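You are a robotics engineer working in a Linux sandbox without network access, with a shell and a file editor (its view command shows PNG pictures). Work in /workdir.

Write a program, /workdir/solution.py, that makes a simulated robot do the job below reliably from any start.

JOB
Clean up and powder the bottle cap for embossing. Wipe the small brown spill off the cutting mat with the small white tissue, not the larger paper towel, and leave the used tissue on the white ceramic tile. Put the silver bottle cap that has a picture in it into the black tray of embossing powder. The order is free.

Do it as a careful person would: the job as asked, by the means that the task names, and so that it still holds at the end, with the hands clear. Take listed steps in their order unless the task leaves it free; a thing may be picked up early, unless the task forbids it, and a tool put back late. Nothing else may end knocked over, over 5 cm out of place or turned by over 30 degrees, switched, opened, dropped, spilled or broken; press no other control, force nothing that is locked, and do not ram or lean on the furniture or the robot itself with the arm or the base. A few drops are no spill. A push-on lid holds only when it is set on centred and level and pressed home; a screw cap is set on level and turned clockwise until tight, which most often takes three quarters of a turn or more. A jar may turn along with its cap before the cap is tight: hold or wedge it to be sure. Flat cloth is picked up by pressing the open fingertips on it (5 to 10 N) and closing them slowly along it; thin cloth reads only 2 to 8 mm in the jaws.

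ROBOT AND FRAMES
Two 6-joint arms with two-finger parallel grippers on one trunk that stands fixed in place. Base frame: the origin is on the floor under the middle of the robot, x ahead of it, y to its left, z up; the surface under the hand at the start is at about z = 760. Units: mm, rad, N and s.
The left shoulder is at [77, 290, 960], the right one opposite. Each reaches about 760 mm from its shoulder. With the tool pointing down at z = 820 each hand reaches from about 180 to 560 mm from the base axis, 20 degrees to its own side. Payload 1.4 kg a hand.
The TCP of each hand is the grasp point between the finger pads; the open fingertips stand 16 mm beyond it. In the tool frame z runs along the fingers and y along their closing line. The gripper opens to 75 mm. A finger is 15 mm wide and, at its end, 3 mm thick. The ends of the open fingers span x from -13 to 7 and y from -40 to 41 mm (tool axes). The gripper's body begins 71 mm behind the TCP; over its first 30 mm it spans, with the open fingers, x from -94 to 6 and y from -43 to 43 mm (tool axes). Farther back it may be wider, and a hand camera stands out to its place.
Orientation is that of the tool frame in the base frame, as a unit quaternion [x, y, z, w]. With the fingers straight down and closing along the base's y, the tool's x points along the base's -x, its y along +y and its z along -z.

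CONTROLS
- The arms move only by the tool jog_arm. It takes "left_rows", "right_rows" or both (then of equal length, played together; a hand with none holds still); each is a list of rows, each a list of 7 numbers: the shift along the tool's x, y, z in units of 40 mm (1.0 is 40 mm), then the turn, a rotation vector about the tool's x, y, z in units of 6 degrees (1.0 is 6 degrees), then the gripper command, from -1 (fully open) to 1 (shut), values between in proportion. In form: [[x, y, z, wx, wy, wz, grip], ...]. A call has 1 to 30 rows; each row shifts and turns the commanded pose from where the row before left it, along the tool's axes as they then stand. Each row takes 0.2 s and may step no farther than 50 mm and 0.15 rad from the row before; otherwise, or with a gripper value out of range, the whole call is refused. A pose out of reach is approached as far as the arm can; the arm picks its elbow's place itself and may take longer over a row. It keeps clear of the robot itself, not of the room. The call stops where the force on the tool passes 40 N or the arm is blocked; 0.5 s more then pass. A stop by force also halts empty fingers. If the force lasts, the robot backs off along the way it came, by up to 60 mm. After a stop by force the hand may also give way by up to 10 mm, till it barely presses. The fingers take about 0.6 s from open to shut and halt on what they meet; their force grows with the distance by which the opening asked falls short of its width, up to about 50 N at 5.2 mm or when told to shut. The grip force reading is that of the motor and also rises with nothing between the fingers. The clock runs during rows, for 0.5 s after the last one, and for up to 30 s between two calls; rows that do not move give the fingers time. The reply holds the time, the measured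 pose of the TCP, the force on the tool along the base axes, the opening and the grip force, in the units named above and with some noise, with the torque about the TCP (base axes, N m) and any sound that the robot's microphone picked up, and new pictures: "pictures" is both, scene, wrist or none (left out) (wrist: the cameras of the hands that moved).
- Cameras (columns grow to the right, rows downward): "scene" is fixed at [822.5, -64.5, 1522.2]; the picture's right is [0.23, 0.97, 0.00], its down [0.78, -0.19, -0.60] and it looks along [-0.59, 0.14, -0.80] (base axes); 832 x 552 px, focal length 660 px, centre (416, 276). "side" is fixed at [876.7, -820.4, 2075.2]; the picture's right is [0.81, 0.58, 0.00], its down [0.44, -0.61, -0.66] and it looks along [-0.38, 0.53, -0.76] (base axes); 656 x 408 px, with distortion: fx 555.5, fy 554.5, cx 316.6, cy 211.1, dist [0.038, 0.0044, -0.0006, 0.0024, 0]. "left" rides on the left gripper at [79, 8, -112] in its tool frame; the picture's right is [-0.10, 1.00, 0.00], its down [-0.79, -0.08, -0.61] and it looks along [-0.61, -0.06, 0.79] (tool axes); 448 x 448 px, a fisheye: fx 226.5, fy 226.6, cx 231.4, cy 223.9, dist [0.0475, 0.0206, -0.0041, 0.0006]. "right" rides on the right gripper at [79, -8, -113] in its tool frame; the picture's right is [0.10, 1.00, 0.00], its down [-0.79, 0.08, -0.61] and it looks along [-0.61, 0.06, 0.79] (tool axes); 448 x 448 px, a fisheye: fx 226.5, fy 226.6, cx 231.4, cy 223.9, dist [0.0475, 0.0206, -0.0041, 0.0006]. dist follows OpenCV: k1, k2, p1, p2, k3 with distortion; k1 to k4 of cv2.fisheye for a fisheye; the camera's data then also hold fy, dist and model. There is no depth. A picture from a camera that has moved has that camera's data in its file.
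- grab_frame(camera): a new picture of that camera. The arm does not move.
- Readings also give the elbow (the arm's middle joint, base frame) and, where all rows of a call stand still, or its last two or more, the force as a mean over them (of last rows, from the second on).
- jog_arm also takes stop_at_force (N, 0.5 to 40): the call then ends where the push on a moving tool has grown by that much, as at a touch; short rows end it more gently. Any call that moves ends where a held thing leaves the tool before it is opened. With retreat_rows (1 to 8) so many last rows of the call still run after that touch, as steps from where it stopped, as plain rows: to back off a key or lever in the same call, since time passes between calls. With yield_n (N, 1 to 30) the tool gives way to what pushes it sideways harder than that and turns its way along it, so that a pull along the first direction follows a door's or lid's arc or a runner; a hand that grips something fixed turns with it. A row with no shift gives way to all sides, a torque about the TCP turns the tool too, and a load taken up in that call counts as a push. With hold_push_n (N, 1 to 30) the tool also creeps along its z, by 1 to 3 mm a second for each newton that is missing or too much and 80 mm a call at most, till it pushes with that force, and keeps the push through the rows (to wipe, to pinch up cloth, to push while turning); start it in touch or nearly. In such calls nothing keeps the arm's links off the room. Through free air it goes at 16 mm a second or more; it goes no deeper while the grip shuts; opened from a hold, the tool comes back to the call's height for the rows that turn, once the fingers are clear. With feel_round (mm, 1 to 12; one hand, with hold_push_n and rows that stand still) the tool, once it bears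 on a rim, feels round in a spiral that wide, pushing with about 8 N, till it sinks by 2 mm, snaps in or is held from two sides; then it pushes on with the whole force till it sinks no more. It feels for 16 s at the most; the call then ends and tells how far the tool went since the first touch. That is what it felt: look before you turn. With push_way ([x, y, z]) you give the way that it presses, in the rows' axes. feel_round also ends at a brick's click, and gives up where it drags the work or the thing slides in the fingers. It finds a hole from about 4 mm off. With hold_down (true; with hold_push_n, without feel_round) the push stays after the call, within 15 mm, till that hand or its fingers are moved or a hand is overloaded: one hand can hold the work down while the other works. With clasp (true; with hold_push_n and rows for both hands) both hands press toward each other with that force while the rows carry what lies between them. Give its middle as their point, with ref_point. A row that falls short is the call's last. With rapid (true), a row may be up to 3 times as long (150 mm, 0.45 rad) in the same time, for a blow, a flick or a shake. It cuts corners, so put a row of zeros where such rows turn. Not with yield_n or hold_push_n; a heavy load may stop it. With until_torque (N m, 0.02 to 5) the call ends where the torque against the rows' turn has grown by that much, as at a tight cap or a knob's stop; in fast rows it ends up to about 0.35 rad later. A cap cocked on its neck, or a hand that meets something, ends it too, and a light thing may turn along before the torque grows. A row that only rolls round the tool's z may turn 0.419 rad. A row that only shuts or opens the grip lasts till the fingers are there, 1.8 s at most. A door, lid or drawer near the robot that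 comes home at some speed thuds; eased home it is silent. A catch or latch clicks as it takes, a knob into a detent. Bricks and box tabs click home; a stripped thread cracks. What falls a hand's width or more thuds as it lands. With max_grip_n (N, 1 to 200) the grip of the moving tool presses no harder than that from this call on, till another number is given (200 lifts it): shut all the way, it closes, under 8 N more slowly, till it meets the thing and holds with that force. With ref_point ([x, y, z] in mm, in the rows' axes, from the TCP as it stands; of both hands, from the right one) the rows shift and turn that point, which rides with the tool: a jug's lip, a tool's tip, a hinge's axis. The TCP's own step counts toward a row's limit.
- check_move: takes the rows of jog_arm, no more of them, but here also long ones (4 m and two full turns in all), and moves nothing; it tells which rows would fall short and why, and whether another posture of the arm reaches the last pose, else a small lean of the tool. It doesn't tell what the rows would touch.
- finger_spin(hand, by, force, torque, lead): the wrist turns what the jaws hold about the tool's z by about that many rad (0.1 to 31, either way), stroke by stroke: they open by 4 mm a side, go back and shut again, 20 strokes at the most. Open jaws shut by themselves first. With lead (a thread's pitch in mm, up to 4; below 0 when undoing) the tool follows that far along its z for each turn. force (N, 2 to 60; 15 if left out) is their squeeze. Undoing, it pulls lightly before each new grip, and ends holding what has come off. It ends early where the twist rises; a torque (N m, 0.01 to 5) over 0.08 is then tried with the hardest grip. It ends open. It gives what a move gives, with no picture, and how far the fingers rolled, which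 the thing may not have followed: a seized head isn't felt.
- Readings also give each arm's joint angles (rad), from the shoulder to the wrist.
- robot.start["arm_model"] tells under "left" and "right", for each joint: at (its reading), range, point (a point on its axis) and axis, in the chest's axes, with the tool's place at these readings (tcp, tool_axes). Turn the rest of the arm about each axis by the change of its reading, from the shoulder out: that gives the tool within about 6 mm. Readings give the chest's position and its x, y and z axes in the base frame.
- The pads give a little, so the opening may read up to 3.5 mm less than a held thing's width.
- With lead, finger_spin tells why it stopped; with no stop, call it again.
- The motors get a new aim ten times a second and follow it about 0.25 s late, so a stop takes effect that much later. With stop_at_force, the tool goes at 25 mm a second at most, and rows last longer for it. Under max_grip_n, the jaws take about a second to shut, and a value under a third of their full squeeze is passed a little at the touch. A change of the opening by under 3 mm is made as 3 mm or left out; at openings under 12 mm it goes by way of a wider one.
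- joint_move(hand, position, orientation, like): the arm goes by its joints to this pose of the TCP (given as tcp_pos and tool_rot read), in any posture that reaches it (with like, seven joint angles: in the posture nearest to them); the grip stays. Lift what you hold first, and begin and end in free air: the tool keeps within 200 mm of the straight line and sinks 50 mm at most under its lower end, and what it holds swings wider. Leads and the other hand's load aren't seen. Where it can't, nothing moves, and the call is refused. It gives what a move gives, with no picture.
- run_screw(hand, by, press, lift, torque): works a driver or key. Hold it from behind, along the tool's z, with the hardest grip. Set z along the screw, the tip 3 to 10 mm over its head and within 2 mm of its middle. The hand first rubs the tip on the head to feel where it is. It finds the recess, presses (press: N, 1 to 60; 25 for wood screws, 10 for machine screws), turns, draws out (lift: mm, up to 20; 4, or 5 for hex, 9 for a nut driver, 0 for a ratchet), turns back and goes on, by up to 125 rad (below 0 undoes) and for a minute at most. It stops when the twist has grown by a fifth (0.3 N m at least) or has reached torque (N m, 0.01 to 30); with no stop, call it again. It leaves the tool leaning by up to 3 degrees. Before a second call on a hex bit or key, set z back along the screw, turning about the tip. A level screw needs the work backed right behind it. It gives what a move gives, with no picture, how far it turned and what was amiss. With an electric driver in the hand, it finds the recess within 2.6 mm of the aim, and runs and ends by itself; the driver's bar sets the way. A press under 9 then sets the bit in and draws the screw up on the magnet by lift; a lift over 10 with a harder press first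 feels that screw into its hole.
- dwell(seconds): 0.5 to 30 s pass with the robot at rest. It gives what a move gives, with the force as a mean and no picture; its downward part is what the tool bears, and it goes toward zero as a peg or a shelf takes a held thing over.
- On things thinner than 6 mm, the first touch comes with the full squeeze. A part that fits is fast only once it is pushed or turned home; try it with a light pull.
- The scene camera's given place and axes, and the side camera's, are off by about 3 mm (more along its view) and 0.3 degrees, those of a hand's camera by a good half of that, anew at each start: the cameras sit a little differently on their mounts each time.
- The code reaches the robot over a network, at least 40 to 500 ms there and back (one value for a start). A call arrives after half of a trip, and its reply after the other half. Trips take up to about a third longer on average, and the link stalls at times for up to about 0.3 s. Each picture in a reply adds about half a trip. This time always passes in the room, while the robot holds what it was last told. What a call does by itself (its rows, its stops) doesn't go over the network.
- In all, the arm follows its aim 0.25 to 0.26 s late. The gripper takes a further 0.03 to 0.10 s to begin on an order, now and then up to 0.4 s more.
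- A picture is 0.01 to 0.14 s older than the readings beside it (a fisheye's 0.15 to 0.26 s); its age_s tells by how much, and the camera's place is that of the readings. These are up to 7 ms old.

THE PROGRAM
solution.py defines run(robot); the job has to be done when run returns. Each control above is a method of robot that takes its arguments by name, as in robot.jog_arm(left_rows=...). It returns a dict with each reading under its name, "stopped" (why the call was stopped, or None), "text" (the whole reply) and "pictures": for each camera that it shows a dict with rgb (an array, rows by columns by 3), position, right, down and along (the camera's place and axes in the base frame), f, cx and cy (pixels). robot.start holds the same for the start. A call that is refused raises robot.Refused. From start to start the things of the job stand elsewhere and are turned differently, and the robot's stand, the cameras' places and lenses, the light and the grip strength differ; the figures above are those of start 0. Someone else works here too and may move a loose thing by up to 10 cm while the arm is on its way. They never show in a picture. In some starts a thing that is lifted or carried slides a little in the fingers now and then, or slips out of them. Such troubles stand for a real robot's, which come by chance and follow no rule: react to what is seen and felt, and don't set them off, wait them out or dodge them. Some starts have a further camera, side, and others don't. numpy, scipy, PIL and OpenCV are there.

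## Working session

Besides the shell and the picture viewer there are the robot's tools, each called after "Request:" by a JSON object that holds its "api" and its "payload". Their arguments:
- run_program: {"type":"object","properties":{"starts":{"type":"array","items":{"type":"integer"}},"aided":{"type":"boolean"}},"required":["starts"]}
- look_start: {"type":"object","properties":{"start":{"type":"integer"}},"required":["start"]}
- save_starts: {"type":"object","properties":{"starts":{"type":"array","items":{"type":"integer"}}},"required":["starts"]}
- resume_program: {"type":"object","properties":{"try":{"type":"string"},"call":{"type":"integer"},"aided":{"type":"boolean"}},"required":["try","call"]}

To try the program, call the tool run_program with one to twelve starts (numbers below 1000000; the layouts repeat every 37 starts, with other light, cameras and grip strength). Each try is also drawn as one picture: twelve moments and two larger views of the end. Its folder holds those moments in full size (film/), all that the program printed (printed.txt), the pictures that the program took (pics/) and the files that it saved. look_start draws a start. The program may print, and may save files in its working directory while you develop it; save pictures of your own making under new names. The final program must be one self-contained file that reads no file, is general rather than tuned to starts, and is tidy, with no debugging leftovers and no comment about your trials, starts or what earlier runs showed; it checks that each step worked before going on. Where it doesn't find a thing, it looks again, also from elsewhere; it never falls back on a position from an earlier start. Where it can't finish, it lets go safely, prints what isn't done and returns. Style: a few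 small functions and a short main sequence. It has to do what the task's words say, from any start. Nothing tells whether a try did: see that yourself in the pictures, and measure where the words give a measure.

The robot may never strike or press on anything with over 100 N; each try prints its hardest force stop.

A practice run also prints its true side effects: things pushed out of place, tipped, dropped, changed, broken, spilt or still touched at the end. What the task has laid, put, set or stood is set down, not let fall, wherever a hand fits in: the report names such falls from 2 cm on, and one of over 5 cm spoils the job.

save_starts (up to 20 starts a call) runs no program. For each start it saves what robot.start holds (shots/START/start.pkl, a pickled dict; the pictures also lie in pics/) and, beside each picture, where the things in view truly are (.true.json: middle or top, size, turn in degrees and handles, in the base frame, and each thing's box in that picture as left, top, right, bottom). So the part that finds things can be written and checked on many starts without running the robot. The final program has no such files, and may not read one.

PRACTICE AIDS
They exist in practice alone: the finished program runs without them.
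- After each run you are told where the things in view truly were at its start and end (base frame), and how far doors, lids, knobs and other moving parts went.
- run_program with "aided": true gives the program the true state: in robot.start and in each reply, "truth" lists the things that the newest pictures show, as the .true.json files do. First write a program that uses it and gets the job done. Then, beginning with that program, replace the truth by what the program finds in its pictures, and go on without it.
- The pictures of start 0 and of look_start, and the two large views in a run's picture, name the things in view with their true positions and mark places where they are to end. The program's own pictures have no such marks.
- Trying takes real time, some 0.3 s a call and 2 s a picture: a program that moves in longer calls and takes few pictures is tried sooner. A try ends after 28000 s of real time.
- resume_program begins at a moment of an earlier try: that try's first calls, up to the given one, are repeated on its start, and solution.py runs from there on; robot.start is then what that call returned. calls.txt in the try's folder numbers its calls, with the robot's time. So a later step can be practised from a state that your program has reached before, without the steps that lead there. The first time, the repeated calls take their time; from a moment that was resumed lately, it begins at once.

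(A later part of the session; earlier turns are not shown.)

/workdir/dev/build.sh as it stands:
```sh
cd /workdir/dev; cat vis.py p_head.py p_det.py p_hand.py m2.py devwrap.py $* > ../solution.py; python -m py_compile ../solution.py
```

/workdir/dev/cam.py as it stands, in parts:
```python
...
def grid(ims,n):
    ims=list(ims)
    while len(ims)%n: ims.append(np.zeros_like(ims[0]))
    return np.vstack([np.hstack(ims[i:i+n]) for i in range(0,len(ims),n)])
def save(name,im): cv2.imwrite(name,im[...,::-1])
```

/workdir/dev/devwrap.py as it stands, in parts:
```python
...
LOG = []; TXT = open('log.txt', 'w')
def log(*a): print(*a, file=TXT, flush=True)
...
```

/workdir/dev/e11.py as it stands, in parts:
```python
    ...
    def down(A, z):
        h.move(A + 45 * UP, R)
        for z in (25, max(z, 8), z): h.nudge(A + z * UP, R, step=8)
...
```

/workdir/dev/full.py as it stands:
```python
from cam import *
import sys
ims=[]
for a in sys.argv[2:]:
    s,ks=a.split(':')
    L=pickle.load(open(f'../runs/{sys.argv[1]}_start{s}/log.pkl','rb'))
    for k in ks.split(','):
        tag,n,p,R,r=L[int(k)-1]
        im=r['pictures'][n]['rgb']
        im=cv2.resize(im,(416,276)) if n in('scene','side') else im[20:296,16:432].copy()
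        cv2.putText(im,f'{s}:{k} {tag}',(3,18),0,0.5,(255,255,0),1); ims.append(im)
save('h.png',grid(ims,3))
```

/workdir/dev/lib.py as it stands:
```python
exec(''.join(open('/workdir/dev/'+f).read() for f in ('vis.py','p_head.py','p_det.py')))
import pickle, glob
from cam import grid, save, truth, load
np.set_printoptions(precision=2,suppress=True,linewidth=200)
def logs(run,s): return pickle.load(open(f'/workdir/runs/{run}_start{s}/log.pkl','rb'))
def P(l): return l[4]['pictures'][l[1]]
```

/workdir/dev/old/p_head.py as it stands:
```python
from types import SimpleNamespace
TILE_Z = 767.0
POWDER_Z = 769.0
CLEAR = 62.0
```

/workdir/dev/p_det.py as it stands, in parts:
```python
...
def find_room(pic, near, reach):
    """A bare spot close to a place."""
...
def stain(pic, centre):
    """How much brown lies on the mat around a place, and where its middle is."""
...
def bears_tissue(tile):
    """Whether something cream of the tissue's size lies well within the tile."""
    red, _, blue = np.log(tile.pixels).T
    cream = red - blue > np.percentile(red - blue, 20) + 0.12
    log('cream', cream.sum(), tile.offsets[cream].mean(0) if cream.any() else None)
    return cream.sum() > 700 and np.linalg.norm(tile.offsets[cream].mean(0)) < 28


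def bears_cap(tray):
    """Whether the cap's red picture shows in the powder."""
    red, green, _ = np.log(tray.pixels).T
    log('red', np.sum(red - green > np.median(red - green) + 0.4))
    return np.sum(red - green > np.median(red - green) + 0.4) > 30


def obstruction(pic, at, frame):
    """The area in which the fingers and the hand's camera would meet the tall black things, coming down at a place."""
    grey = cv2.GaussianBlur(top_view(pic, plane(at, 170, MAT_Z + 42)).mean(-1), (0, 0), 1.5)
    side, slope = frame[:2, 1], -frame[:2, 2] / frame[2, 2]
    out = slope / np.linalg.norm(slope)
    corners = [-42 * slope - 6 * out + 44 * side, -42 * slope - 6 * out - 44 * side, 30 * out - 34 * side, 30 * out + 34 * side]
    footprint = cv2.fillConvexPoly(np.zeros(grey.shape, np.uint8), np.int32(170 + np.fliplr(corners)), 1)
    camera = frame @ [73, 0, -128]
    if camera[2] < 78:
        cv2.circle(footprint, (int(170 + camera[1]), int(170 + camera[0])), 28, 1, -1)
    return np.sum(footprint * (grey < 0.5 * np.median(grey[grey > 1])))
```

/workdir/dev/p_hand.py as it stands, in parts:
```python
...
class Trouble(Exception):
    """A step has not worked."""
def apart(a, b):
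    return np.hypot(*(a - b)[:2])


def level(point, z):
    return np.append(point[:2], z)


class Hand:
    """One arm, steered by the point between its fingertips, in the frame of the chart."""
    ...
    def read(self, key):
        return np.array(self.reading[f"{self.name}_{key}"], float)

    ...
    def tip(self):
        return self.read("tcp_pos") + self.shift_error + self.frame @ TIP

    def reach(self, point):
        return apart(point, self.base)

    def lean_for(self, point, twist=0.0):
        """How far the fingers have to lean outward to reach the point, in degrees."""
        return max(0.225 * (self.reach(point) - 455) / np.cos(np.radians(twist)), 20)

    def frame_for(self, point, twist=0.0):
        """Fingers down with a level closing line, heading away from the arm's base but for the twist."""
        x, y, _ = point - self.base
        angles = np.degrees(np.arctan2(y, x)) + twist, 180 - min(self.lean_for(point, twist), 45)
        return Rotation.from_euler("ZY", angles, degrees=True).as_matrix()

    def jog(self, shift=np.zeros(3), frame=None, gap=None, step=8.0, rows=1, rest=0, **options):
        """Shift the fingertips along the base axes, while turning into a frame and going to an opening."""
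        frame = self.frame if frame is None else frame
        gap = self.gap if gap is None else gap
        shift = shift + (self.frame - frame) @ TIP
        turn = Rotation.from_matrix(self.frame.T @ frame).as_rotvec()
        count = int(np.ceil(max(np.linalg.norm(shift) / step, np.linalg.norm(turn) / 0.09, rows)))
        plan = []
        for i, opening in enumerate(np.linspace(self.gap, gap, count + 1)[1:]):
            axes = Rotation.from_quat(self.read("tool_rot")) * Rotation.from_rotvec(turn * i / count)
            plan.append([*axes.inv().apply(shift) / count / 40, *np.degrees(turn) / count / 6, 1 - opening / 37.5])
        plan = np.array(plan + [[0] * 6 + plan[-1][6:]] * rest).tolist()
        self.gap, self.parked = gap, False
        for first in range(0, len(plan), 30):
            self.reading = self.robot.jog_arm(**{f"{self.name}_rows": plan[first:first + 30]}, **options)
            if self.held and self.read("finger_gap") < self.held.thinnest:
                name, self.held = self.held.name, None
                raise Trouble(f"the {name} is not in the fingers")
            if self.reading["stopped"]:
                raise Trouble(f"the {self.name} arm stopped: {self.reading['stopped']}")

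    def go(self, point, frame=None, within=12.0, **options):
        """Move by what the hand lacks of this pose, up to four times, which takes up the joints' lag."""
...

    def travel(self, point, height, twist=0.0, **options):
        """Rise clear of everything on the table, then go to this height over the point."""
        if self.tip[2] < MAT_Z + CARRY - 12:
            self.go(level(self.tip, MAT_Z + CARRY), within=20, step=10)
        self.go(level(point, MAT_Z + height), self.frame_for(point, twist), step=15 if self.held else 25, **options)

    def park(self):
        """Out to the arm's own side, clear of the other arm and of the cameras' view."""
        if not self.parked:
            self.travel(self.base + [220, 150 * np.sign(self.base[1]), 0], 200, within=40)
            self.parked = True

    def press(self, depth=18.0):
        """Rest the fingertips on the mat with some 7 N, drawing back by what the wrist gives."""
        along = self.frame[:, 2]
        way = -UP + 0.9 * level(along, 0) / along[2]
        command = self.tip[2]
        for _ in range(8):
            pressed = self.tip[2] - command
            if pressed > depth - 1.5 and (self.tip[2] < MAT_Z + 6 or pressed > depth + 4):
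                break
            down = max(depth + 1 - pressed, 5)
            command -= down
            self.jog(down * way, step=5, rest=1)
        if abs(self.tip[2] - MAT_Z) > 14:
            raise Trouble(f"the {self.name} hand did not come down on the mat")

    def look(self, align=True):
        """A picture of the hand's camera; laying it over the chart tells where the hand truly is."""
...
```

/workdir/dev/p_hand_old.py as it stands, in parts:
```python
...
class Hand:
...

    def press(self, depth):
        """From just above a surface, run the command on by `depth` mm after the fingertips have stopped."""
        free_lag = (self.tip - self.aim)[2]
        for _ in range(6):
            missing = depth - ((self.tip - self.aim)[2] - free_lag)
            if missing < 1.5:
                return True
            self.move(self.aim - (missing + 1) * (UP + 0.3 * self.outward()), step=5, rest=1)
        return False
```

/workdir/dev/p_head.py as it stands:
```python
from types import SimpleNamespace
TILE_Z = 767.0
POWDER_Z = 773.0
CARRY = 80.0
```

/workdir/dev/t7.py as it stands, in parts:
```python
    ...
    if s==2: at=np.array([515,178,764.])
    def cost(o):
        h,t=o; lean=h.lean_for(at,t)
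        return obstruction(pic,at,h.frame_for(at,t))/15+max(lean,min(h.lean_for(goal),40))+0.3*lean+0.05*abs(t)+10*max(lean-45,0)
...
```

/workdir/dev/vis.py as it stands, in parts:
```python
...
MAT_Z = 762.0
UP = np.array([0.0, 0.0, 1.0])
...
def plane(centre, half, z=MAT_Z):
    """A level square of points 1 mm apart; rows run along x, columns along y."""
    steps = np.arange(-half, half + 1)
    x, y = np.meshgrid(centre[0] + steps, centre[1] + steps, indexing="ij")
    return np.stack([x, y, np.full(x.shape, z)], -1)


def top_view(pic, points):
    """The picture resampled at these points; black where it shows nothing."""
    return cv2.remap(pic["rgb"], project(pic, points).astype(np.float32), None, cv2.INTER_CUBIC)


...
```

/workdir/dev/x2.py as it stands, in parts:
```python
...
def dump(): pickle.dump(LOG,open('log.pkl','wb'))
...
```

View /workdir/dev/h.png

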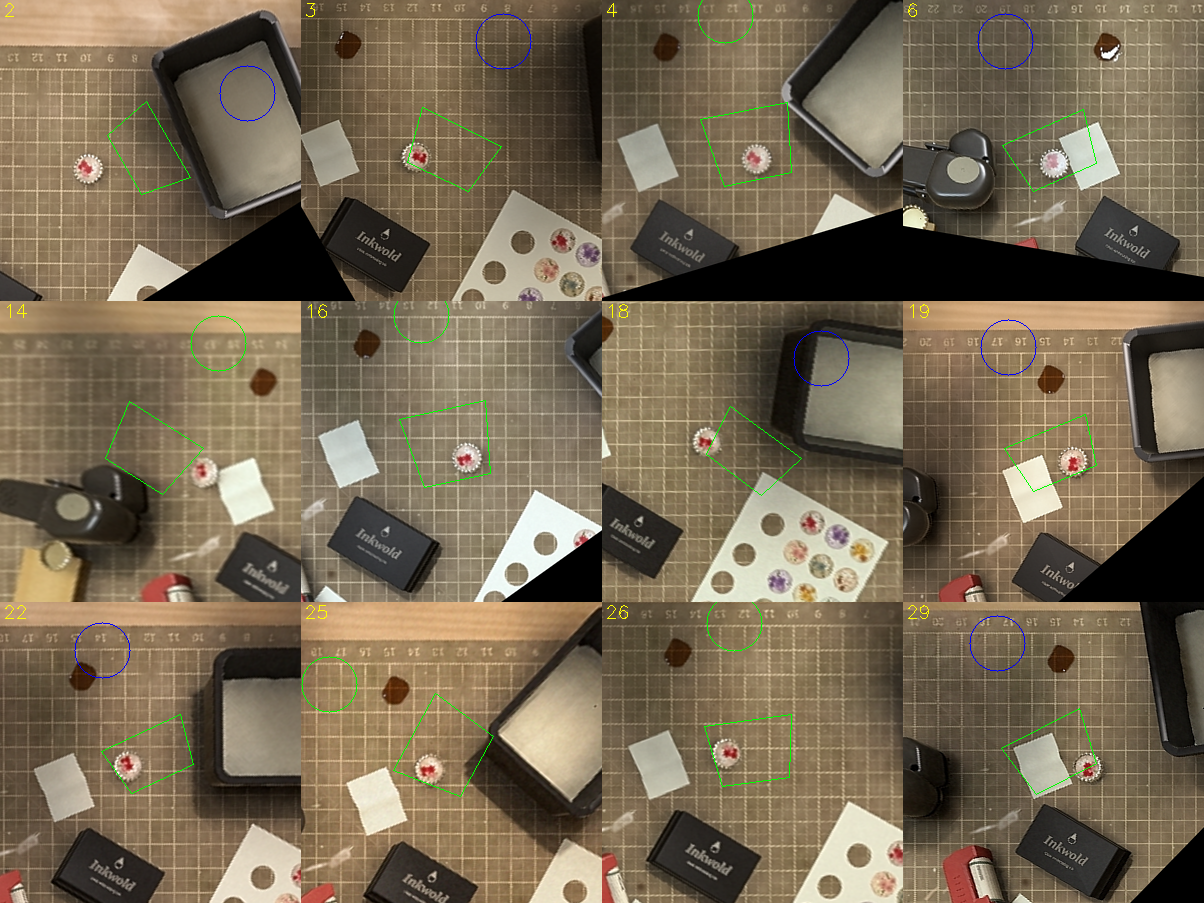

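```bash
cd /workdir/dev && python - <<'E'
s=open('p_det.py').read()
a=s.index("def obstruction")
s=s[:a]+'''def tall_things(pic, at):
    """A map of the tall black things around a place: what is dark at both their heights."""
    greys = [cv2.blur(top_view(pic, plane(at, 170, MAT_Z + height)).mean(-1), (3, 3)) for height in (20, 42)]
    return np.maximum(*greys) < 0.45 * np.median(greys[0][greys[0] > 1])


def footprint(frame):
    """On the same map, the room that the fingers and the hand's camera need up to that height."""
    side, slope = frame[:2, 1], -frame[:2, 2] / frame[2, 2]
    out = slope / np.linalg.norm(slope)
    back, front = -42 * slope - 6 * out, 30 * out
    corners = [back + 44 * side, back - 44 * side, front - 34 * side, front + 34 * side]
    needed = cv2.fillConvexPoly(np.zeros((341, 341), np.uint8), np.int32(170 + np.fliplr(corners)), 1)
    x, y, height = frame @ [73, 0, -128]
    return cv2.circle(needed, (int(170 + y), int(170 + x)), 28, 1, -1) if height < 78 else needed


def find_wad(pic, near, reach):
    return None
'''
s=s.replace("cream.sum() > 700 and","cream.sum() > 300 and")
open('p_det.py','w').write(s)
E
cat > m2.py <<'E'


# ---------------------------------------------------------------- the job

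MIDDLE = np.array([490.0, 0.0, MAT_Z])
LOOKOUTS = [(500, -90), (490, 130), (380, -150), (400, 260), (580, 0)]
TRIES = 6


def nearest(hands, point):
    """The hand nearest to a place; the other one makes way."""
    hand, other = sorted(hands, key=lambda hand: hand.reach(point))
    other.park()
    return hand


def overview(hands, camera="scene"):
    for hand in hands:
        hand.park()
    return hands[0].robot.grab_frame(camera=camera)["pictures"][camera]


def views(hands):
    """New pictures of the desk: from the fixed cameras first, then from the hands."""
    for camera in ("scene", "side"):
        if camera in hands[0].robot.start["pictures"]:
            yield overview(hands, camera)
    for x, y in LOOKOUTS:
        point = np.array([x, y, MAT_Z])
        hand = nearest(hands, point)
        hand.travel(point, 130)
        yield hand.look()


def locate(hands, thing):
    """Look for a thing from close by: where it last was, then wherever a search of the desk suggests."""
    guesses = itertools.chain([thing], (thing.find(pic, MIDDLE, 330) for pic in views(hands)))
    for guess in guesses:
        log('guess', thing.name, guess and guess.at)
        if guess and guess.at is not None and min(hand.reach(guess.at) for hand in hands) < 690:
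            hand = nearest(hands, guess.at)
            hand.travel(guess.at + 30 * (hand.base - guess.at) / hand.reach(guess.at), 120)
            found = thing.find(hand.look(), guess.at, 130)
            log('found', thing.name, found and found.at)
            if found:
                thing.at = found.at
                return found
    raise Trouble(f"the {thing.name} was not found")


def plan_grip(hands, at, goal):
    """The hand and twist with room for the fingers, an upright grip and, if it can be, reach for the goal."""
    tall = tall_things(overview(hands), at)

    def cost(option):
        hand, twist = option
        lean, cramped = hand.lean_for(at, twist), np.sum(tall * footprint(hand.frame_for(at, twist)))
        return cramped / 15 + max(lean, min(hand.lean_for(goal), 40)) + 0.3 * lean + 10 * max(lean - 45, 0) + 0.05 * abs(twist)

    return min(itertools.product(hands, range(-60, 61, 15)), key=cost)


def pick(hands, thing, goal):
    """Come down over a thing, watching it, rest the fingertips on the mat and close them slowly."""
    at = locate(hands, thing).at
    hand, twist = plan_grip(hands, at, goal)
    log('PLAN', thing.name, hand.name, twist, at)
    hand.travel(at, CARRY, twist, gap=thing.opening)
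    frame = hand.frame_for(at, twist)
    for height in (60, 34):
        hand.go(level(at, MAT_Z + height), frame, 8)
        found = thing.find(hand.look(), at, 40)
        log('found', found and found.at - at)
        if not found or apart(found.at, at) > 25:
            raise Trouble(f"the {thing.name} is no longer where it was")
        at = level(found.at, MAT_Z)
    hand.go(at + 18 * UP, frame, 8)
    hand.go(at + 7 * UP, frame, 3)
    hand.press(thing.depth); hand.look(); log('target', at)
    hand.jog(gap=0, rows=12, rest=2, max_grip_n=thing.squeeze)
    hand.held, hand.taken_from = thing, at
    thing.find = thing.find_again
    hand.jog((thing.depth + 10) * UP)
    hand.rise(); hand.look(False)
    return hand


def set_down(hand, at):
    """Lower what the hand holds onto a place, let go of it and rise."""
    frame = hand.frame_for(at)
    for height, within in ((50, 10), (25, 8), (10, 5), (2, 3)):
        hand.go(at + height * UP, frame, within)
    hand.look(False)
    thing, hand.held = hand.held, None
    thing.at = at
    hand.jog(gap=thing.release, rows=8, rest=2); hand.look(False)
    hand.rise()


def put(hand, place, surface):
    """Carry the held thing over its place, make sure where that is now, and set it down."""
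    for height in (CARRY, CARRY, 130, CARRY):
        hand.travel(place.at, height)
        found = place.find(hand.look(align=False), place.at, 130)
        log('found', place.name, found and found.at - place.at)
        if found:
            moved, place.at = apart(found.at, place.at), found.at
            if moved < 25:
                return set_down(hand, level(place.at, surface))
    raise Trouble(f"the {place.name} is no longer where it was")


def measure(hand, spill):
    hand.travel(spill.at + 30 * (spill.at - hand.base) / hand.reach(spill.at), 85)
    return stain(hand.look(), spill.at)


def wipe(hand, spill):
    """Let the tissue soak up the puddle, then brush to and fro, till no more than a thin film shows."""
    amount, at = measure(hand, spill)
    spill.amount = spill.amount or amount
    for _ in range(3):
        frame = hand.frame_for(at)
        hand.go(at + 30 * UP, frame)
        hand.look()
        for height, within in ((11, 4), (4, 3)):
            hand.go(at + height * UP, frame, within)
        hand.robot.dwell(seconds=10)
        for stroke in (22, -44, 44, -44, 26):
            hand.jog(stroke * frame[:, 1], step=4)
        hand.robot.dwell(seconds=15)
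        amount, at = measure(hand, spill)
        log('RES', len(LOG), round(amount), round(spill.amount), round(amount / spill.amount, 3), at - spill.at)
        spill.gone = amount < 0.4 * spill.amount
        if spill.gone:
            return


def clean_up(hands, spill, tissue, tile):
    """Whether the tissue has done its work and lies on the tile; if not, go about it."""
    if bears_tissue(locate(hands, tile)) and spill.amount:
        return True
    if spill.at is None:
        locate(hands, spill)
    hand = pick(hands, tissue, tile.at)
    if not spill.gone:
        wipe(hand, spill)
    put(hand, tile, TILE_Z)


def powder_cap(hands, cap, tray):
    """Whether the cap lies in the tray; if not, bring it there, or to where the other hand can take it."""
    if bears_cap(locate(hands, tray)):
        return True
    room = find_room(overview(hands), MIDDLE, 80)
    hand = pick(hands, cap, tray.at)
    if hand.lean_for(tray.at) < 40:
        put(hand, tray, POWDER_Z)
    else:
        log('room', room)
        hand.travel(room, CARRY)
        hand.look()
        set_down(hand, room)


def let_go(hands):
    """Put back what a hand still holds."""
    for hand in hands:
        if hand.held:
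            hand.travel(hand.taken_from, CARRY)
            set_down(hand, hand.taken_from)


def persist(step, hands, *things):
    """Repeat a step till it finds its work done."""
    for _ in range(TRIES):
        try:
            let_go(hands)
            if step(hands, *things):
                return True
        except (Trouble, hands[0].robot.Refused) as trouble:
            print(f"Trying again: {trouble}")
            log('TROUBLE', trouble)
    return False


def setup(robot):
    hands = [Hand(robot, name) for name in ("left", "right")]
    chart = overview(hands)
    for hand in hands:
        hand.chart = chart
    LOG.append(('chart', 'scene', None, None, {'pictures': {'scene': chart}}))
    spill = SimpleNamespace(name="spill", find=find_spill, at=None, amount=0, gone=False)
    tile = SimpleNamespace(name="tile", find=find_tile, at=None)
    tray = SimpleNamespace(name="tray", find=find_tray, at=None)
    tissue = SimpleNamespace(name="tissue", find=find_tissue, find_again=find_wad, at=None, opening=24, depth=18, squeeze=20, thinnest=0.6, release=72)
    cap = SimpleNamespace(name="cap", find=find_cap, find_again=find_cap, at=None, opening=45, depth=14, squeeze=4, thinnest=24, release=48)
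    return hands, spill, tile, tray, tissue, cap


def run(robot):
    hands, spill, tile, tray, tissue, cap = setup(robot)
    if not persist(clean_up, hands, spill, tissue, tile):
        print("Not done: the used tissue is not on the tile.")
    if not spill.gone:
        print("Not done: the spill is not wiped off.")
    if not persist(powder_cap, hands, cap, tray):
        print("Not done: the cap is not in the tray.")
    let_go(hands)
    for hand in hands:
        hand.park()
E
python - <<'E'
s=open('/workdir/dev/p_hand.py').read()
a=s.index("    def travel("); b=s.index("    def park(")
s=s[:a]+'''    def rise(self):
        """Straight up, clear of everything on the desk."""
        if self.tip[2] < MAT_Z + CARRY - 15:
            self.go(level(self.tip, MAT_Z + CARRY), within=15, step=10)

    def travel(self, point, height, twist=0.0, **options):
        self.rise()
        self.go(level(point, MAT_Z + height), self.frame_for(point, twist), step=15 if self.held else 25, **options)

'''+s[b:]
s=s.replace("def press(self, depth=18.0):","def press(self, depth):").replace('''"""Rest the fingertips on the mat with some 7 N, drawing back by what the wrist gives."""''','''"""Rest the fingertips on the mat with the command this far beyond, drawing back by what the wrist gives."""''')
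s=s.replace('''                name, self.held = self.held.name, None
                raise Trouble(f"the {name} is not in the fingers")''','''                lost, self.held = self.held, None
                lost.at = self.tip
                raise Trouble(f"the {lost.name} is not in the fingers")''').replace("lost.at = self.tip","lost.at = level(self.tip, MAT_Z)")
open('/workdir/dev/p_hand.py','w').write(s)
E
cat > x5.py <<'E'

def run(robot):
    hands, spill, tile, tray, tissue, cap = setup(robot)
    def true(rep):
        T = rep['truth']; t = T['small tissue'] if isinstance(T, dict) else [x for x in T if x.get('name') == 'small tissue'][0]
        return np.array(t['centre'], float)
    def shots(hand, at, tag):
        hand.travel(at + 30 * (hand.base - at) / hand.reach(at), 120); hand.look(); k = len(LOG)
        hand.go(level(at, MAT_Z + 60), hand.frame_for(at)); hand.look()
        hand.go(level(at, MAT_Z + 34), hand.frame_for(at))
        rep = robot.grab_frame(camera=hand.name); t = true(rep); hand.look()
        pic = overview(hands); LOG.append(('scene', 'scene', None, None, {'pictures': {'scene': pic}}))
        log('WAD', tag, k, t); return t
    def regrip(hand, at, opening):
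        at = level(at, MAT_Z); hand.travel(at, CARRY, gap=opening); frame = hand.frame_for(at)
        for h, w in ((34, 8), (18, 8), (7, 3)): hand.go(at + h * UP, frame, w)
        hand.press(18); hand.jog(gap=0, rows=12, rest=2, max_grip_n=20); hand.jog(28 * UP); hand.rise()
        log('RES regrip', opening, hand.read('finger_gap')); return hand.read('finger_gap') > 0.6
    def drop(hand, at, tag):
        hand.travel(at, CARRY); hand.held = None; hand.jog(gap=75, rows=3, rest=4); t = shots(hand, at, tag)
        for o in (36, 36, 50):
            if regrip(hand, t, o): hand.held = tissue; return
            t = shots(hand, t, tag + ' again')
    locate(hands, tile); locate(hands, spill)
    hand = pick(hands, tissue, tile.at)
    drop(hand, spill.at + [55, -25, 0], 'dry mat')
    wipe(hand, spill)
    drop(hand, spill.at + [55, -55, 0], 'wet mat')
    drop(hand, tile.at + [20, 100, 0], 'wet wood')
    drop(hand, tile.at + [50, 20, 0], 'wet edge')
    put(hand, tile, TILE_Z); locate(hands, tile); log('WAD tile', len(LOG))
    for k in range(4):
        log('RES dry', round(hand.reading['time']), measure(hand, spill)[0], len(LOG))
        for _ in range(6 * (k < 3)): robot.dwell(seconds=30)
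_run = run
def run(robot):
    try: _run(robot)
    except Exception: log(traceback.format_exc()); raise
    finally: pickle.dump(LOG, open('log.pkl', 'wb'))
E
sed -i "s/^    if max(o0).*/    if 0:/; s/obstruction(pic,at,\([a-z]*.frame_for([a-z,]*)\))/(tall*footprint(\1)).sum()/g; s/^    def cost/    tall=tall_things(pic,at)\n    def cost/; s/^save.*//" t7.py; python t7.py | tr '|' '\n' | grep -v "tw0.*ob0"; sh build.sh x5.py; sed -n '/def truth/,/^def /p' cam.py | head; head -c 300 ../shots/0/pics/*scene.true.json
```

```text
 2: l tw-45 lean20 goal423 ob0 (244,415)
 4: r tw-15 lean39 goal634 ob0 (650,54) 
 14: r tw15 lean22 goal691 ob24 (0,48)
 16: r tw-15 lean41 goal698 ob0 (0,58) 
18: l tw-15 lean22 goal459 ob0 (59,58) 
 25: r tw30 lean40 goal664 ob29 (325,177) 
 26: r tw-15 lean32 goal699 ob0 (0,133)
30: r tw0 lean33 goal602 ob14 (445,14) 
 
def truth(i):
    T={}
    for f in glob.glob(f'/workdir/shots/{i}/pics/*.true.json'):
        for t in json.load(open(f))['things']:
            if 'centre' in t: T[t['name']]=t
    return T
def grid(ims,n):
{"time_s": 0.0, "things": [{"name": "small tissue", "centre": [565.0, -39.0, 763.0], "corners": [[601.0, -49.0, 762.0], [585.0, -7.0, 762.0], [529.0, -29.0, 762.0], [546.0, -71.0, 762.0]], "top_z": 765.0, "own_corners": [[529.0, -29.0, 762.0], [546.0, -71.0, 762.0], [601.0, -49.0, 762.0], [585.0, -7
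```

```bash
cd /workdir/dev && python - <<'E'
s=open('x5.py').read()
s=s.replace("T = rep['truth']; t = T['small tissue'] if isinstance(T, dict) else [x for x in T if x.get('name') == 'small tissue'][0]","T = rep['truth']; T = T.get('things', T) if isinstance(T, dict) else T; t = [x for x in T if x.get('name') == 'small tissue'][0]")
open('x5.py','w').write(s)
E
sh build.sh x5.py
```

```text
(no output)
```

Request:
{"api": "run_program", "payload": {"starts": [3,19], "aided": true}}

```text
start 3: the program crashed; ended at 257 s after 118 calls; force stops 0; side effects: wipe is still touched; picture: runs/020_start3/film.png
truly, at the start (base frame, mm): small tissue middle [565.0, -39.0, 763.0], its own corners [[529.0, -29.0, 762.0], [546.0, -71.0, 762.0], [601.0, -49.0, 762.0], [585.0, -7.0, 762.0]], 100% lying open; ceramic tile top [300.0, -100.0, 767.0], turned -93.0 degrees; picture bottle cap middle [569.0, 52.0, 764.0], turned 103.0 degrees; powder tray middle [494.0, 290.0, 783.0], turned 6.0 degrees; ceramic tile middle [300.0, -100.0, 763.0], turned -90.0 degrees; circle punch middle [583.0, -193.0, 787.0], turned 78.0 degrees; punch lever middle [588.0, -222.0, 797.0], turned to -0.0 degrees (shut 0.0, open 14.0); teaspoon middle [502.0, 470.0, 768.0], turned 0.0 degrees
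truly, at the end (base frame, mm): small tissue middle [369.0, -19.0, 764.0], its own corners [[373.0, -16.0, 760.0], [376.0, -23.0, 773.0], [363.0, -18.0, 762.0], [363.0, -11.0, 760.0]], 15% lying open; ceramic tile top [300.0, -100.0, 767.0], turned -93.0 degrees; picture bottle cap middle [569.0, 52.0, 764.0], turned 103.0 degrees; powder tray middle [494.0, 290.0, 783.0], turned 6.0 degrees; ceramic tile middle [300.0, -100.0, 763.0], turned -90.0 degrees; circle punch middle [583.0, -193.0, 787.0], turned 78.0 degrees; punch lever middle [588.0, -222.0, 797.0], turned to -0.0 degrees (shut 0.0, open 14.0); ink pad lid middle [662.0, 2.0, 775.0], turned 59.0 degrees; embossing ink pad middle [662.0, 2.0, 768.0], turned 59.0 degrees; teaspoon middle [502.0, 470.0, 768.0], turned 0.0 degrees; sorting dish middle [490.0, 600.0, 777.0], turned -90.0 degrees; blank bottle cap middle [637.0, -222.0, 776.0], turned -90.0 degrees; cutting mat middle [701.0, 0.0, 761.0], turned -90.0 degrees; lighter safety switch middle [728.0, -73.0, 772.0], slid to 0.0 (shut 0.0, open 5.0); wooden block middle [670.0, -236.0, 768.0], turned -12.0 degrees; tin lid middle [480.0, 730.0, 791.0], turned -90.0 degrees
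truly, parts that move: punch lever turns from 0 (shut) to 14 (open) degrees: -0 at the start, -0 to -0 on the way, -0 at the end; tweezers leaf turns from 0 (shut) to 5 (open) degrees: -0 at the start, -0 to -0 on the way, -0 at the end; heat tool switch slides from 0 (shut) to 12 (open) mm: 0 at the start, 0 to 0 on the way, 0 at the end; lighter safety switch slides from 0 (shut) to 5 (open) mm: 0 at the start, 0 to 0 on the way, 0 at the end; lighter trigger slides from 0 (shut) to 8 (open) mm: -0 at the start, -0 to -0 on the way, -0 at the end
Traceback (most recent call last):
  File "solution.py", line 656, in run
    try: _run(robot)
         ~~~~^^^^^^^
  File "solution.py", line 648, in run
    drop(hand, tile.at + [20, 100, 0], 'wet wood')
    ~~~~^^^^^^^^^^^^^^^^^^^^^^^^^^^^^^^^^^^^^^^^^^
  File "solution.py", line 641, in drop
    if regrip(hand, t, o): hand.held = tissue; return
       ~~~~~~^^^^^^^^^^^^
  File "solution.py", line 636, in regrip
    hand.press(18); hand.jog(gap=0, rows=12, rest=2, max_grip_n=20); hand.jog(28 * UP); hand.rise()
                    ~~~~~~~~^^^^^^^^^^^^^^^^^^^^^^^^^^^^^^^^^^^^^^^
  File "solution.py", line 604, in _m
    try: return _jog(s, *a, **k)
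                ~~~~^^^^^^^^^^^^
  File "solution.py", line 310, in jog
    raise Trouble(f"the {self.name} arm stopped: {self.reading['stopped']}")
<run_path>.Trouble: the right arm stopped: stopped in row 11 (right hand): the held thing left the tool; the commanded pose is now the measured one

start 19: the program ran to its end; ended at 859 s after 176 calls; force stops 0; side effects: wipe is still touched; picture: runs/020_start19/film.png
truly, at the start (base frame, mm): small tissue middle [565.0, -139.0, 763.0], its own corners [[529.0, -129.0, 762.0], [546.0, -171.0, 762.0], [601.0, -149.0, 762.0], [585.0, -107.0, 762.0]], 100% lying open; ceramic tile top [300.0, -200.0, 767.0], turned -93.0 degrees; picture bottle cap middle [537.0, -95.0, 764.0], turned 27.0 degrees; powder tray middle [471.0, 67.0, 783.0], turned 96.0 degrees; ceramic tile middle [300.0, -200.0, 763.0], turned -90.0 degrees; punch lever middle [588.0, -322.0, 797.0], turned to -0.0 degrees (shut 0.0, open 14.0); circle punch middle [583.0, -293.0, 787.0], turned 78.0 degrees; tweezers middle [478.0, -508.0, 764.0], turned 0.0 degrees; blank bottle cap middle [637.0, -322.0, 776.0], turned -90.0 degrees; tweezers leaf middle [480.0, -514.0, 764.0], turned to -0.0 degrees (shut 0.0, open 5.0); ink pad lid middle [662.0, -98.0, 775.0], turned 59.0 degrees; wooden block middle [670.0, -336.0, 768.0], turned -12.0 degrees; embossing ink pad middle [662.0, -98.0, 768.0], turned 59.0 degrees
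truly, at the end (base frame, mm): small tissue middle [494.0, -134.0, 844.0], its own corners [[495.0, -134.0, 845.0], [491.0, -138.0, 838.0], [499.0, -126.0, 844.0], [506.0, -128.0, 842.0]], 9% lying open; ceramic tile top [325.0, -211.0, 767.0], turned -93.0 degrees; picture bottle cap middle [537.0, -95.0, 764.0], turned 27.0 degrees; powder tray middle [471.0, 67.0, 783.0], turned 96.0 degrees; ink pad lid middle [662.0, -98.0, 775.0], turned 59.0 degrees; embossing ink pad middle [662.0, -98.0, 768.0], turned 59.0 degrees; ceramic tile middle [325.0, -211.0, 763.0], turned -90.0 degrees; circle punch middle [583.0, -293.0, 787.0], turned 78.0 degrees; cutting mat middle [701.0, -100.0, 761.0], turned -90.0 degrees; punch lever middle [588.0, -322.0, 797.0], turned to -0.0 degrees (shut 0.0, open 14.0); lighter safety switch middle [728.0, -173.0, 772.0], slid to 0.0 (shut 0.0, open 5.0); blank bottle cap middle [637.0, -322.0, 776.0], turned -90.0 degrees; sorting dish middle [490.0, 500.0, 777.0], turned -90.0 degrees; utility lighter middle [802.0, -178.0, 772.0], turned -90.0 degrees; wooden block middle [670.0, -336.0, 768.0], turned -12.0 degrees; paper towel middle [779.0, -130.0, 762.0], its own corners [[796.0, -50.0, 762.0], [704.0, -164.0, 762.0], [761.0, -210.0, 762.0], [853.0, -96.0, 762.0]], 100% lying open
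truly, parts that move: punch lever turns from 0 (shut) to 14 (open) degrees: -0 at the start, -0 to -0 on the way, -0 at the end; tweezers leaf turns from 0 (shut) to 5 (open) degrees: -0 at the start, -0 to -0 on the way, -0 at the end; lighter safety switch slides from 0 (shut) to 5 (open) mm: 0 at the start, 0 to 0 on the way, 0 at the end; lighter trigger slides from 0 (shut) to 8 (open) mm: -0 at the start, -0 to -0 on the way, -0 at the end
```

```bash
cd /workdir/runs && grep -h "RES\|Error\|WAD\|Trouble" 020_start3/log.txt 020_start19/log.txt
```

```text
WAD dry mat 9 [515. -35. 766.]
RES regrip 36 2.0
RES 15 148 715 0.207 [-9.2  2.2  0. ]
WAD wet mat 16 [ 527. -106.  784.]
RES regrip 36 0.7
WAD wet wood 20 [354. -24. 778.]
    raise Trouble(f"the {self.name} arm stopped: {self.reading['stopped']}")
<run_path>.Trouble: the right arm stopped: stopped in row 11 (right hand): the held thing left the tool; the commanded pose is now the measured one
WAD dry mat 9 [ 511. -147.  765.]
RES regrip 36 1.8
RES 15 186 665 0.28 [1.  6.7 0. ]
WAD wet mat 16 [ 492. -156.  766.]
RES regrip 36 2.1
WAD wet wood 20 [295. -52. 799.]
RES regrip 36 2.1
WAD wet edge 24 [ 337. -163.  769.]
RES regrip 36 2.1
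WAD tile 31
RES dry 298 177.55899227667004 32
RES dry 305 176.3665110931931 33
RES dry 490 178.49585523421294 34
RES dry 674 177.63012359628948 35
```

```bash
cd /workdir/dev && python full.py 020 3:9,16,18,20 19:9,16,20,24,29,30,31,33
```

```text
(no output)
```

View /workdir/dev/h.png

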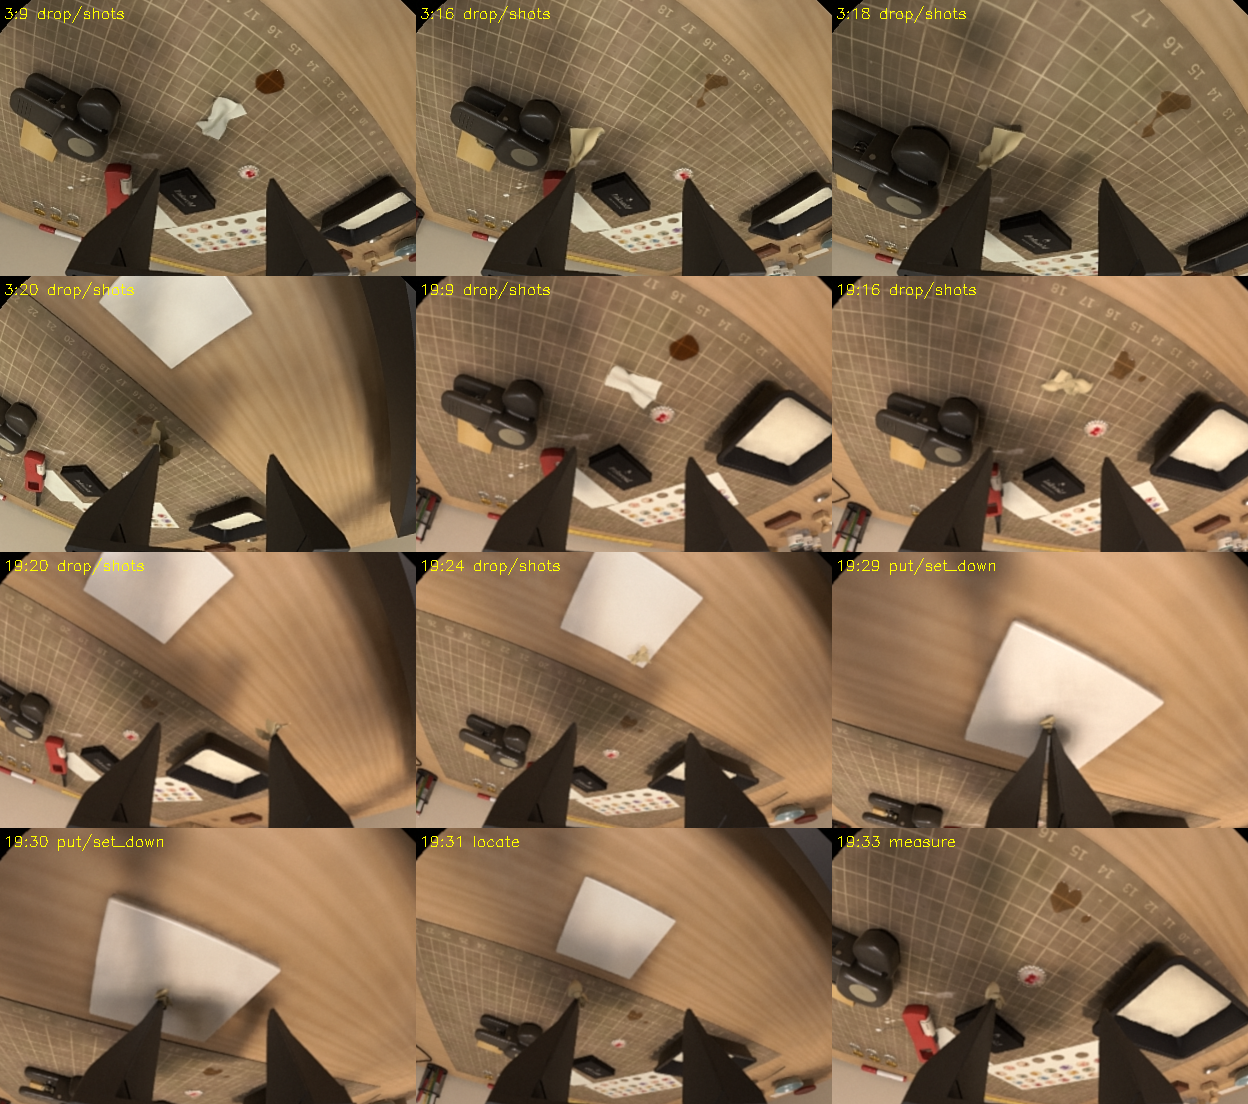

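```bash
cd /workdir/dev && cat > zt.py <<'E'
from lib import *
import sys
ims=[]
for a in sys.argv[1:]:
    run,s,ks=a.split(':'); L=logs(run,s)
    for k in ks.split(','):
        im=cv2.resize(P(L[int(k)-1])['rgb'][125:235,145:315],None,fx=1.8,fy=1.8,interpolation=cv2.INTER_CUBIC)
        im=(255*(im/255)**0.7).astype(np.uint8); cv2.putText(im,f'{run}:{s}:{k}',(3,14),0,0.5,(255,255,0),1); ims.append(im)
save('h.png',grid(ims,4))
E
python zt.py 020:3:13,15,16,18 017:25:10,13,16,17 020:19:13,15,20,31; grep -n "^#1[56] \|drop " ../runs/020_start3/log.txt | cut -c1-125 | head -5; grep -n "t=1[0-9][0-9]" ../runs/020_start3/log.txt | grep wipe | cut -c1-140 | head -12
```

```text
43:    r drop                t=76 at [511.6 -52.2 837.6] [28.8 19.1  0.1] off - F [4.8 1.9 0.5] gap 74.7 0.1 
82:#15 r wipe/measure        look at [479.8  -3.4 852.1] [35.  21.  -0.4] match 0.91 0.71 err [  3.9 -11.5  -2.5] [ 0.6  1.1 
85:    r drop                t=175 at [511.  -82.6 830.5] [26.  18.4  0.2] off - F [ 0.5  0.7 -1.3] gap 74.9 0.1 
87:#16 r drop/shots          look at [489.7 -91.6 883.6] [26.  20.8  0.9] match 0.93 0.54 err [  3.8 -11.5  -2.5] [ 1.3  1.3 
108:    r drop                t=222 at [326.   -7.  846.5] [47.6 20.6  0.2] off - F [ 0.7  0.1 -0.7] gap 74.9 0.1 
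68:    r wipe                t=120 at [457.7 -25.6 792. ] [34.6 20.   0.2] off [ 1.2 -0.2  0. ] F [ 5.5  2.9 -0.9] gap 2.0 19.0 
70:    r wipe                t=122 at [460.4 -22.1 784. ] [34.9 21.2  0.1] off [ 3.9  3.3 11. ] F [2.4 1.  1.1] gap 2.0 19.3 
71:    r wipe                t=123 at [459.1 -23.6 779.8] [34.8 21.   0.1] off [2.6 1.8 6.8] F [-1.4 -1.   2.4] gap 2.0 19.5 
72:    r wipe                t=124 at [454.8 -26.9 771.5] [34.8 19.4 -0. ] off [-1.7 -1.5 -1.5] F [-1.  -1.6  0.9] gap 2.0 19.0 
73:    r wipe                t=125 at [456.8 -25.4 766.2] [34.8 19.8 -0. ] off [ 0.3 -0.   0.2] F [-4.4 -3.6  0.5] gap 2.0 18.7 
74:    r wipe                t=137 at [442.6  -7.7 763.8] [34.9 19.5  0.2] off - F [-5.1 -5.8  0.9] gap 2.0 18.9 
75:    r wipe                t=141 at [465.7 -40.  763.2] [34.7 19.5  0.2] off - F [-0.8  1.1 -0.4] gap 2.0 18.9 
76:    r wipe                t=144 at [443.3  -8.4 763.8] [34.9 19.7 -0.1] off - F [-4.7 -4.1  0.9] gap 2.0 18.4 
77:    r wipe                t=147 at [463.5 -36.  762.8] [35.1 19.6  1. ] off - F [-3.7  0.1  0.8] gap 2.0 18.8 
78:    r wipe                t=149 at [455.3 -24.  763. ] [34.7 19.6 -0.4] off - F [-1.5 -1.8  0.1] gap 2.0 19.2 
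```

View /workdir/dev/h.png

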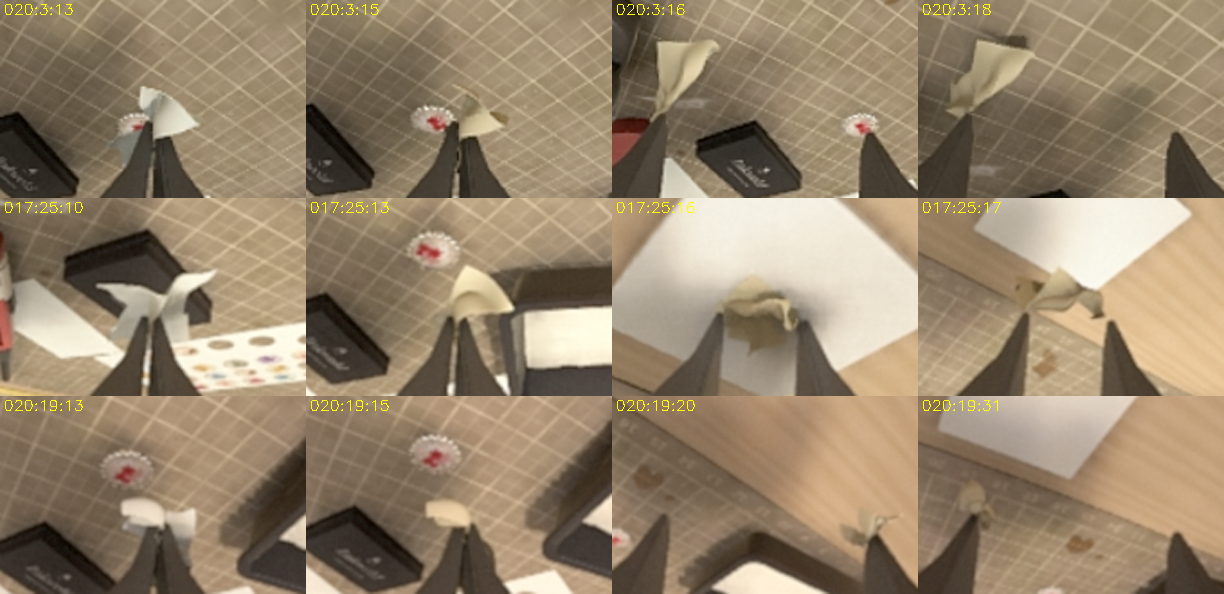

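```bash
cd /workdir/dev && grep -E " 17[5-9]\.| 18[01]\." ../runs/020_start3/calls.txt | head -4; grep -E " 12[345]\." ../runs/017_start25/calls.txt; grep "^#3[01] \|^#20" ../runs/020_start19/log.txt | cut -c1-60; grep "set_down/rise" ../runs/020_start19/log.txt | cut -c1-70; grep -E " 28[0-9]\.| 29[0-3]\." ../runs/020_start19/calls.txt | tail -6 | tr '\n' '|'
cat > x6.py <<'E'

ORDER = ORDER_HERE
def run(robot):
    h = Hand(robot, 'right'); h.gap = float(np.clip(h.read('finger_gap'), 0, 75))
    def true(name):
        for c in ('right', 'scene'):
            rep = robot.grab_frame(camera=c); T = rep['truth']; T = T.get('things', T) if isinstance(T, dict) else T
            if c == 'right': LOG.append(('x', 'right', h.tip, h.frame, rep))
            for t in T:
                if t.get('name') == name and 'centre' in t: return np.array(t['centre'], float)
    at = level(true('ceramic tile'), 767); frame = h.frame_for(at); side = frame[:, 1]; out = np.cross(side, UP)
    h.travel(at, 70, gap=30)
    print('start', true('small tissue') - at)
    def down(d=14):
        h.go(at + 25 * UP, frame); h.go(at + 8 * UP, frame, 3); z = h.tip[2]
        h.jog(-(d + 8) * UP - 0.33 * d * out, step=5, rest=1)
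    for m in ORDER:
        try:
            if m == 'flick':
                h.go(at + 45 * UP, frame)
                for _ in range(2): h.reading = robot.jog_arm(right_rows=[[0, 0, -1.5, 0, 0, 0, .2], [0] * 6 + [.2], [0, 0, 1.5, 0, 0, 0, .2], [0] * 6 + [.2]], rapid=True)
            if m == 'spread':
                h.jog(gap=10, rows=3, rest=2); down(); h.jog(gap=40, rows=15, rest=2)
            if m in ('in', 'out', 'side'):
                h.jog(gap=30, rows=1); down(8 if m != 'side' else 8)
                d = {'in': -out, 'out': out, 'side': side}[m]
                h.jog(28 * d, step=3)
                if m == 'side': h.jog(-50 * d, step=3)
            if m == 'twist':
                down(10)
                for t in (35, -35, 0): h.jog(frame=h.frame_for(at, t))
            if m == 'snap':
                h.go(at + 20 * UP, frame); h.jog(gap=4, rows=1, rest=3); h.jog(gap=60, rows=1, rest=3); h.jog(gap=30)
        except Trouble as e: print(e)
        h.jog(20 * UP); h.go(at + 65 * UP, frame)
        t = true('small tissue') - at; print(m, t, len(LOG))
        if t[2] < 15: break
_run = run
def run(robot):
    try: _run(robot)
    finally: pickle.dump(LOG, open('log.pkl', 'wb'))
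E
sed "s/ORDER_HERE/['snap','flick','in','out','side','spread','twist']/" x6.py > x6b.py; sh build.sh x6b.py
```

```text
78 175.0 s jog_arm
79 176.4 s jog_arm
80 176.6 s grab_frame
81 179.5 s jog_arm
61 123.7 s jog_arm
62 124.5 s jog_arm
#20 r drop/shots          look at [ 294.9 -112.8  881.3] [36
#30 r put/set_down        look at [ 317.3 -181.8  773.6] [23
#31 r locate              look at [ 291.3 -202.   885.8] [23
    r set_down/rise       t=296 at [ 309.9 -190.1  829.2] [23.  19.   
    r set_down/rise       t=297 at [ 315.5 -185.4  839.7] [23.1 19.   
139 286.1 s grab_frame|140 287.6 s jog_arm|141 289.0 s jog_arm|142 290.2 s jog_arm|143 291.0 s jog_arm|144 291.1 s grab_frame|
```

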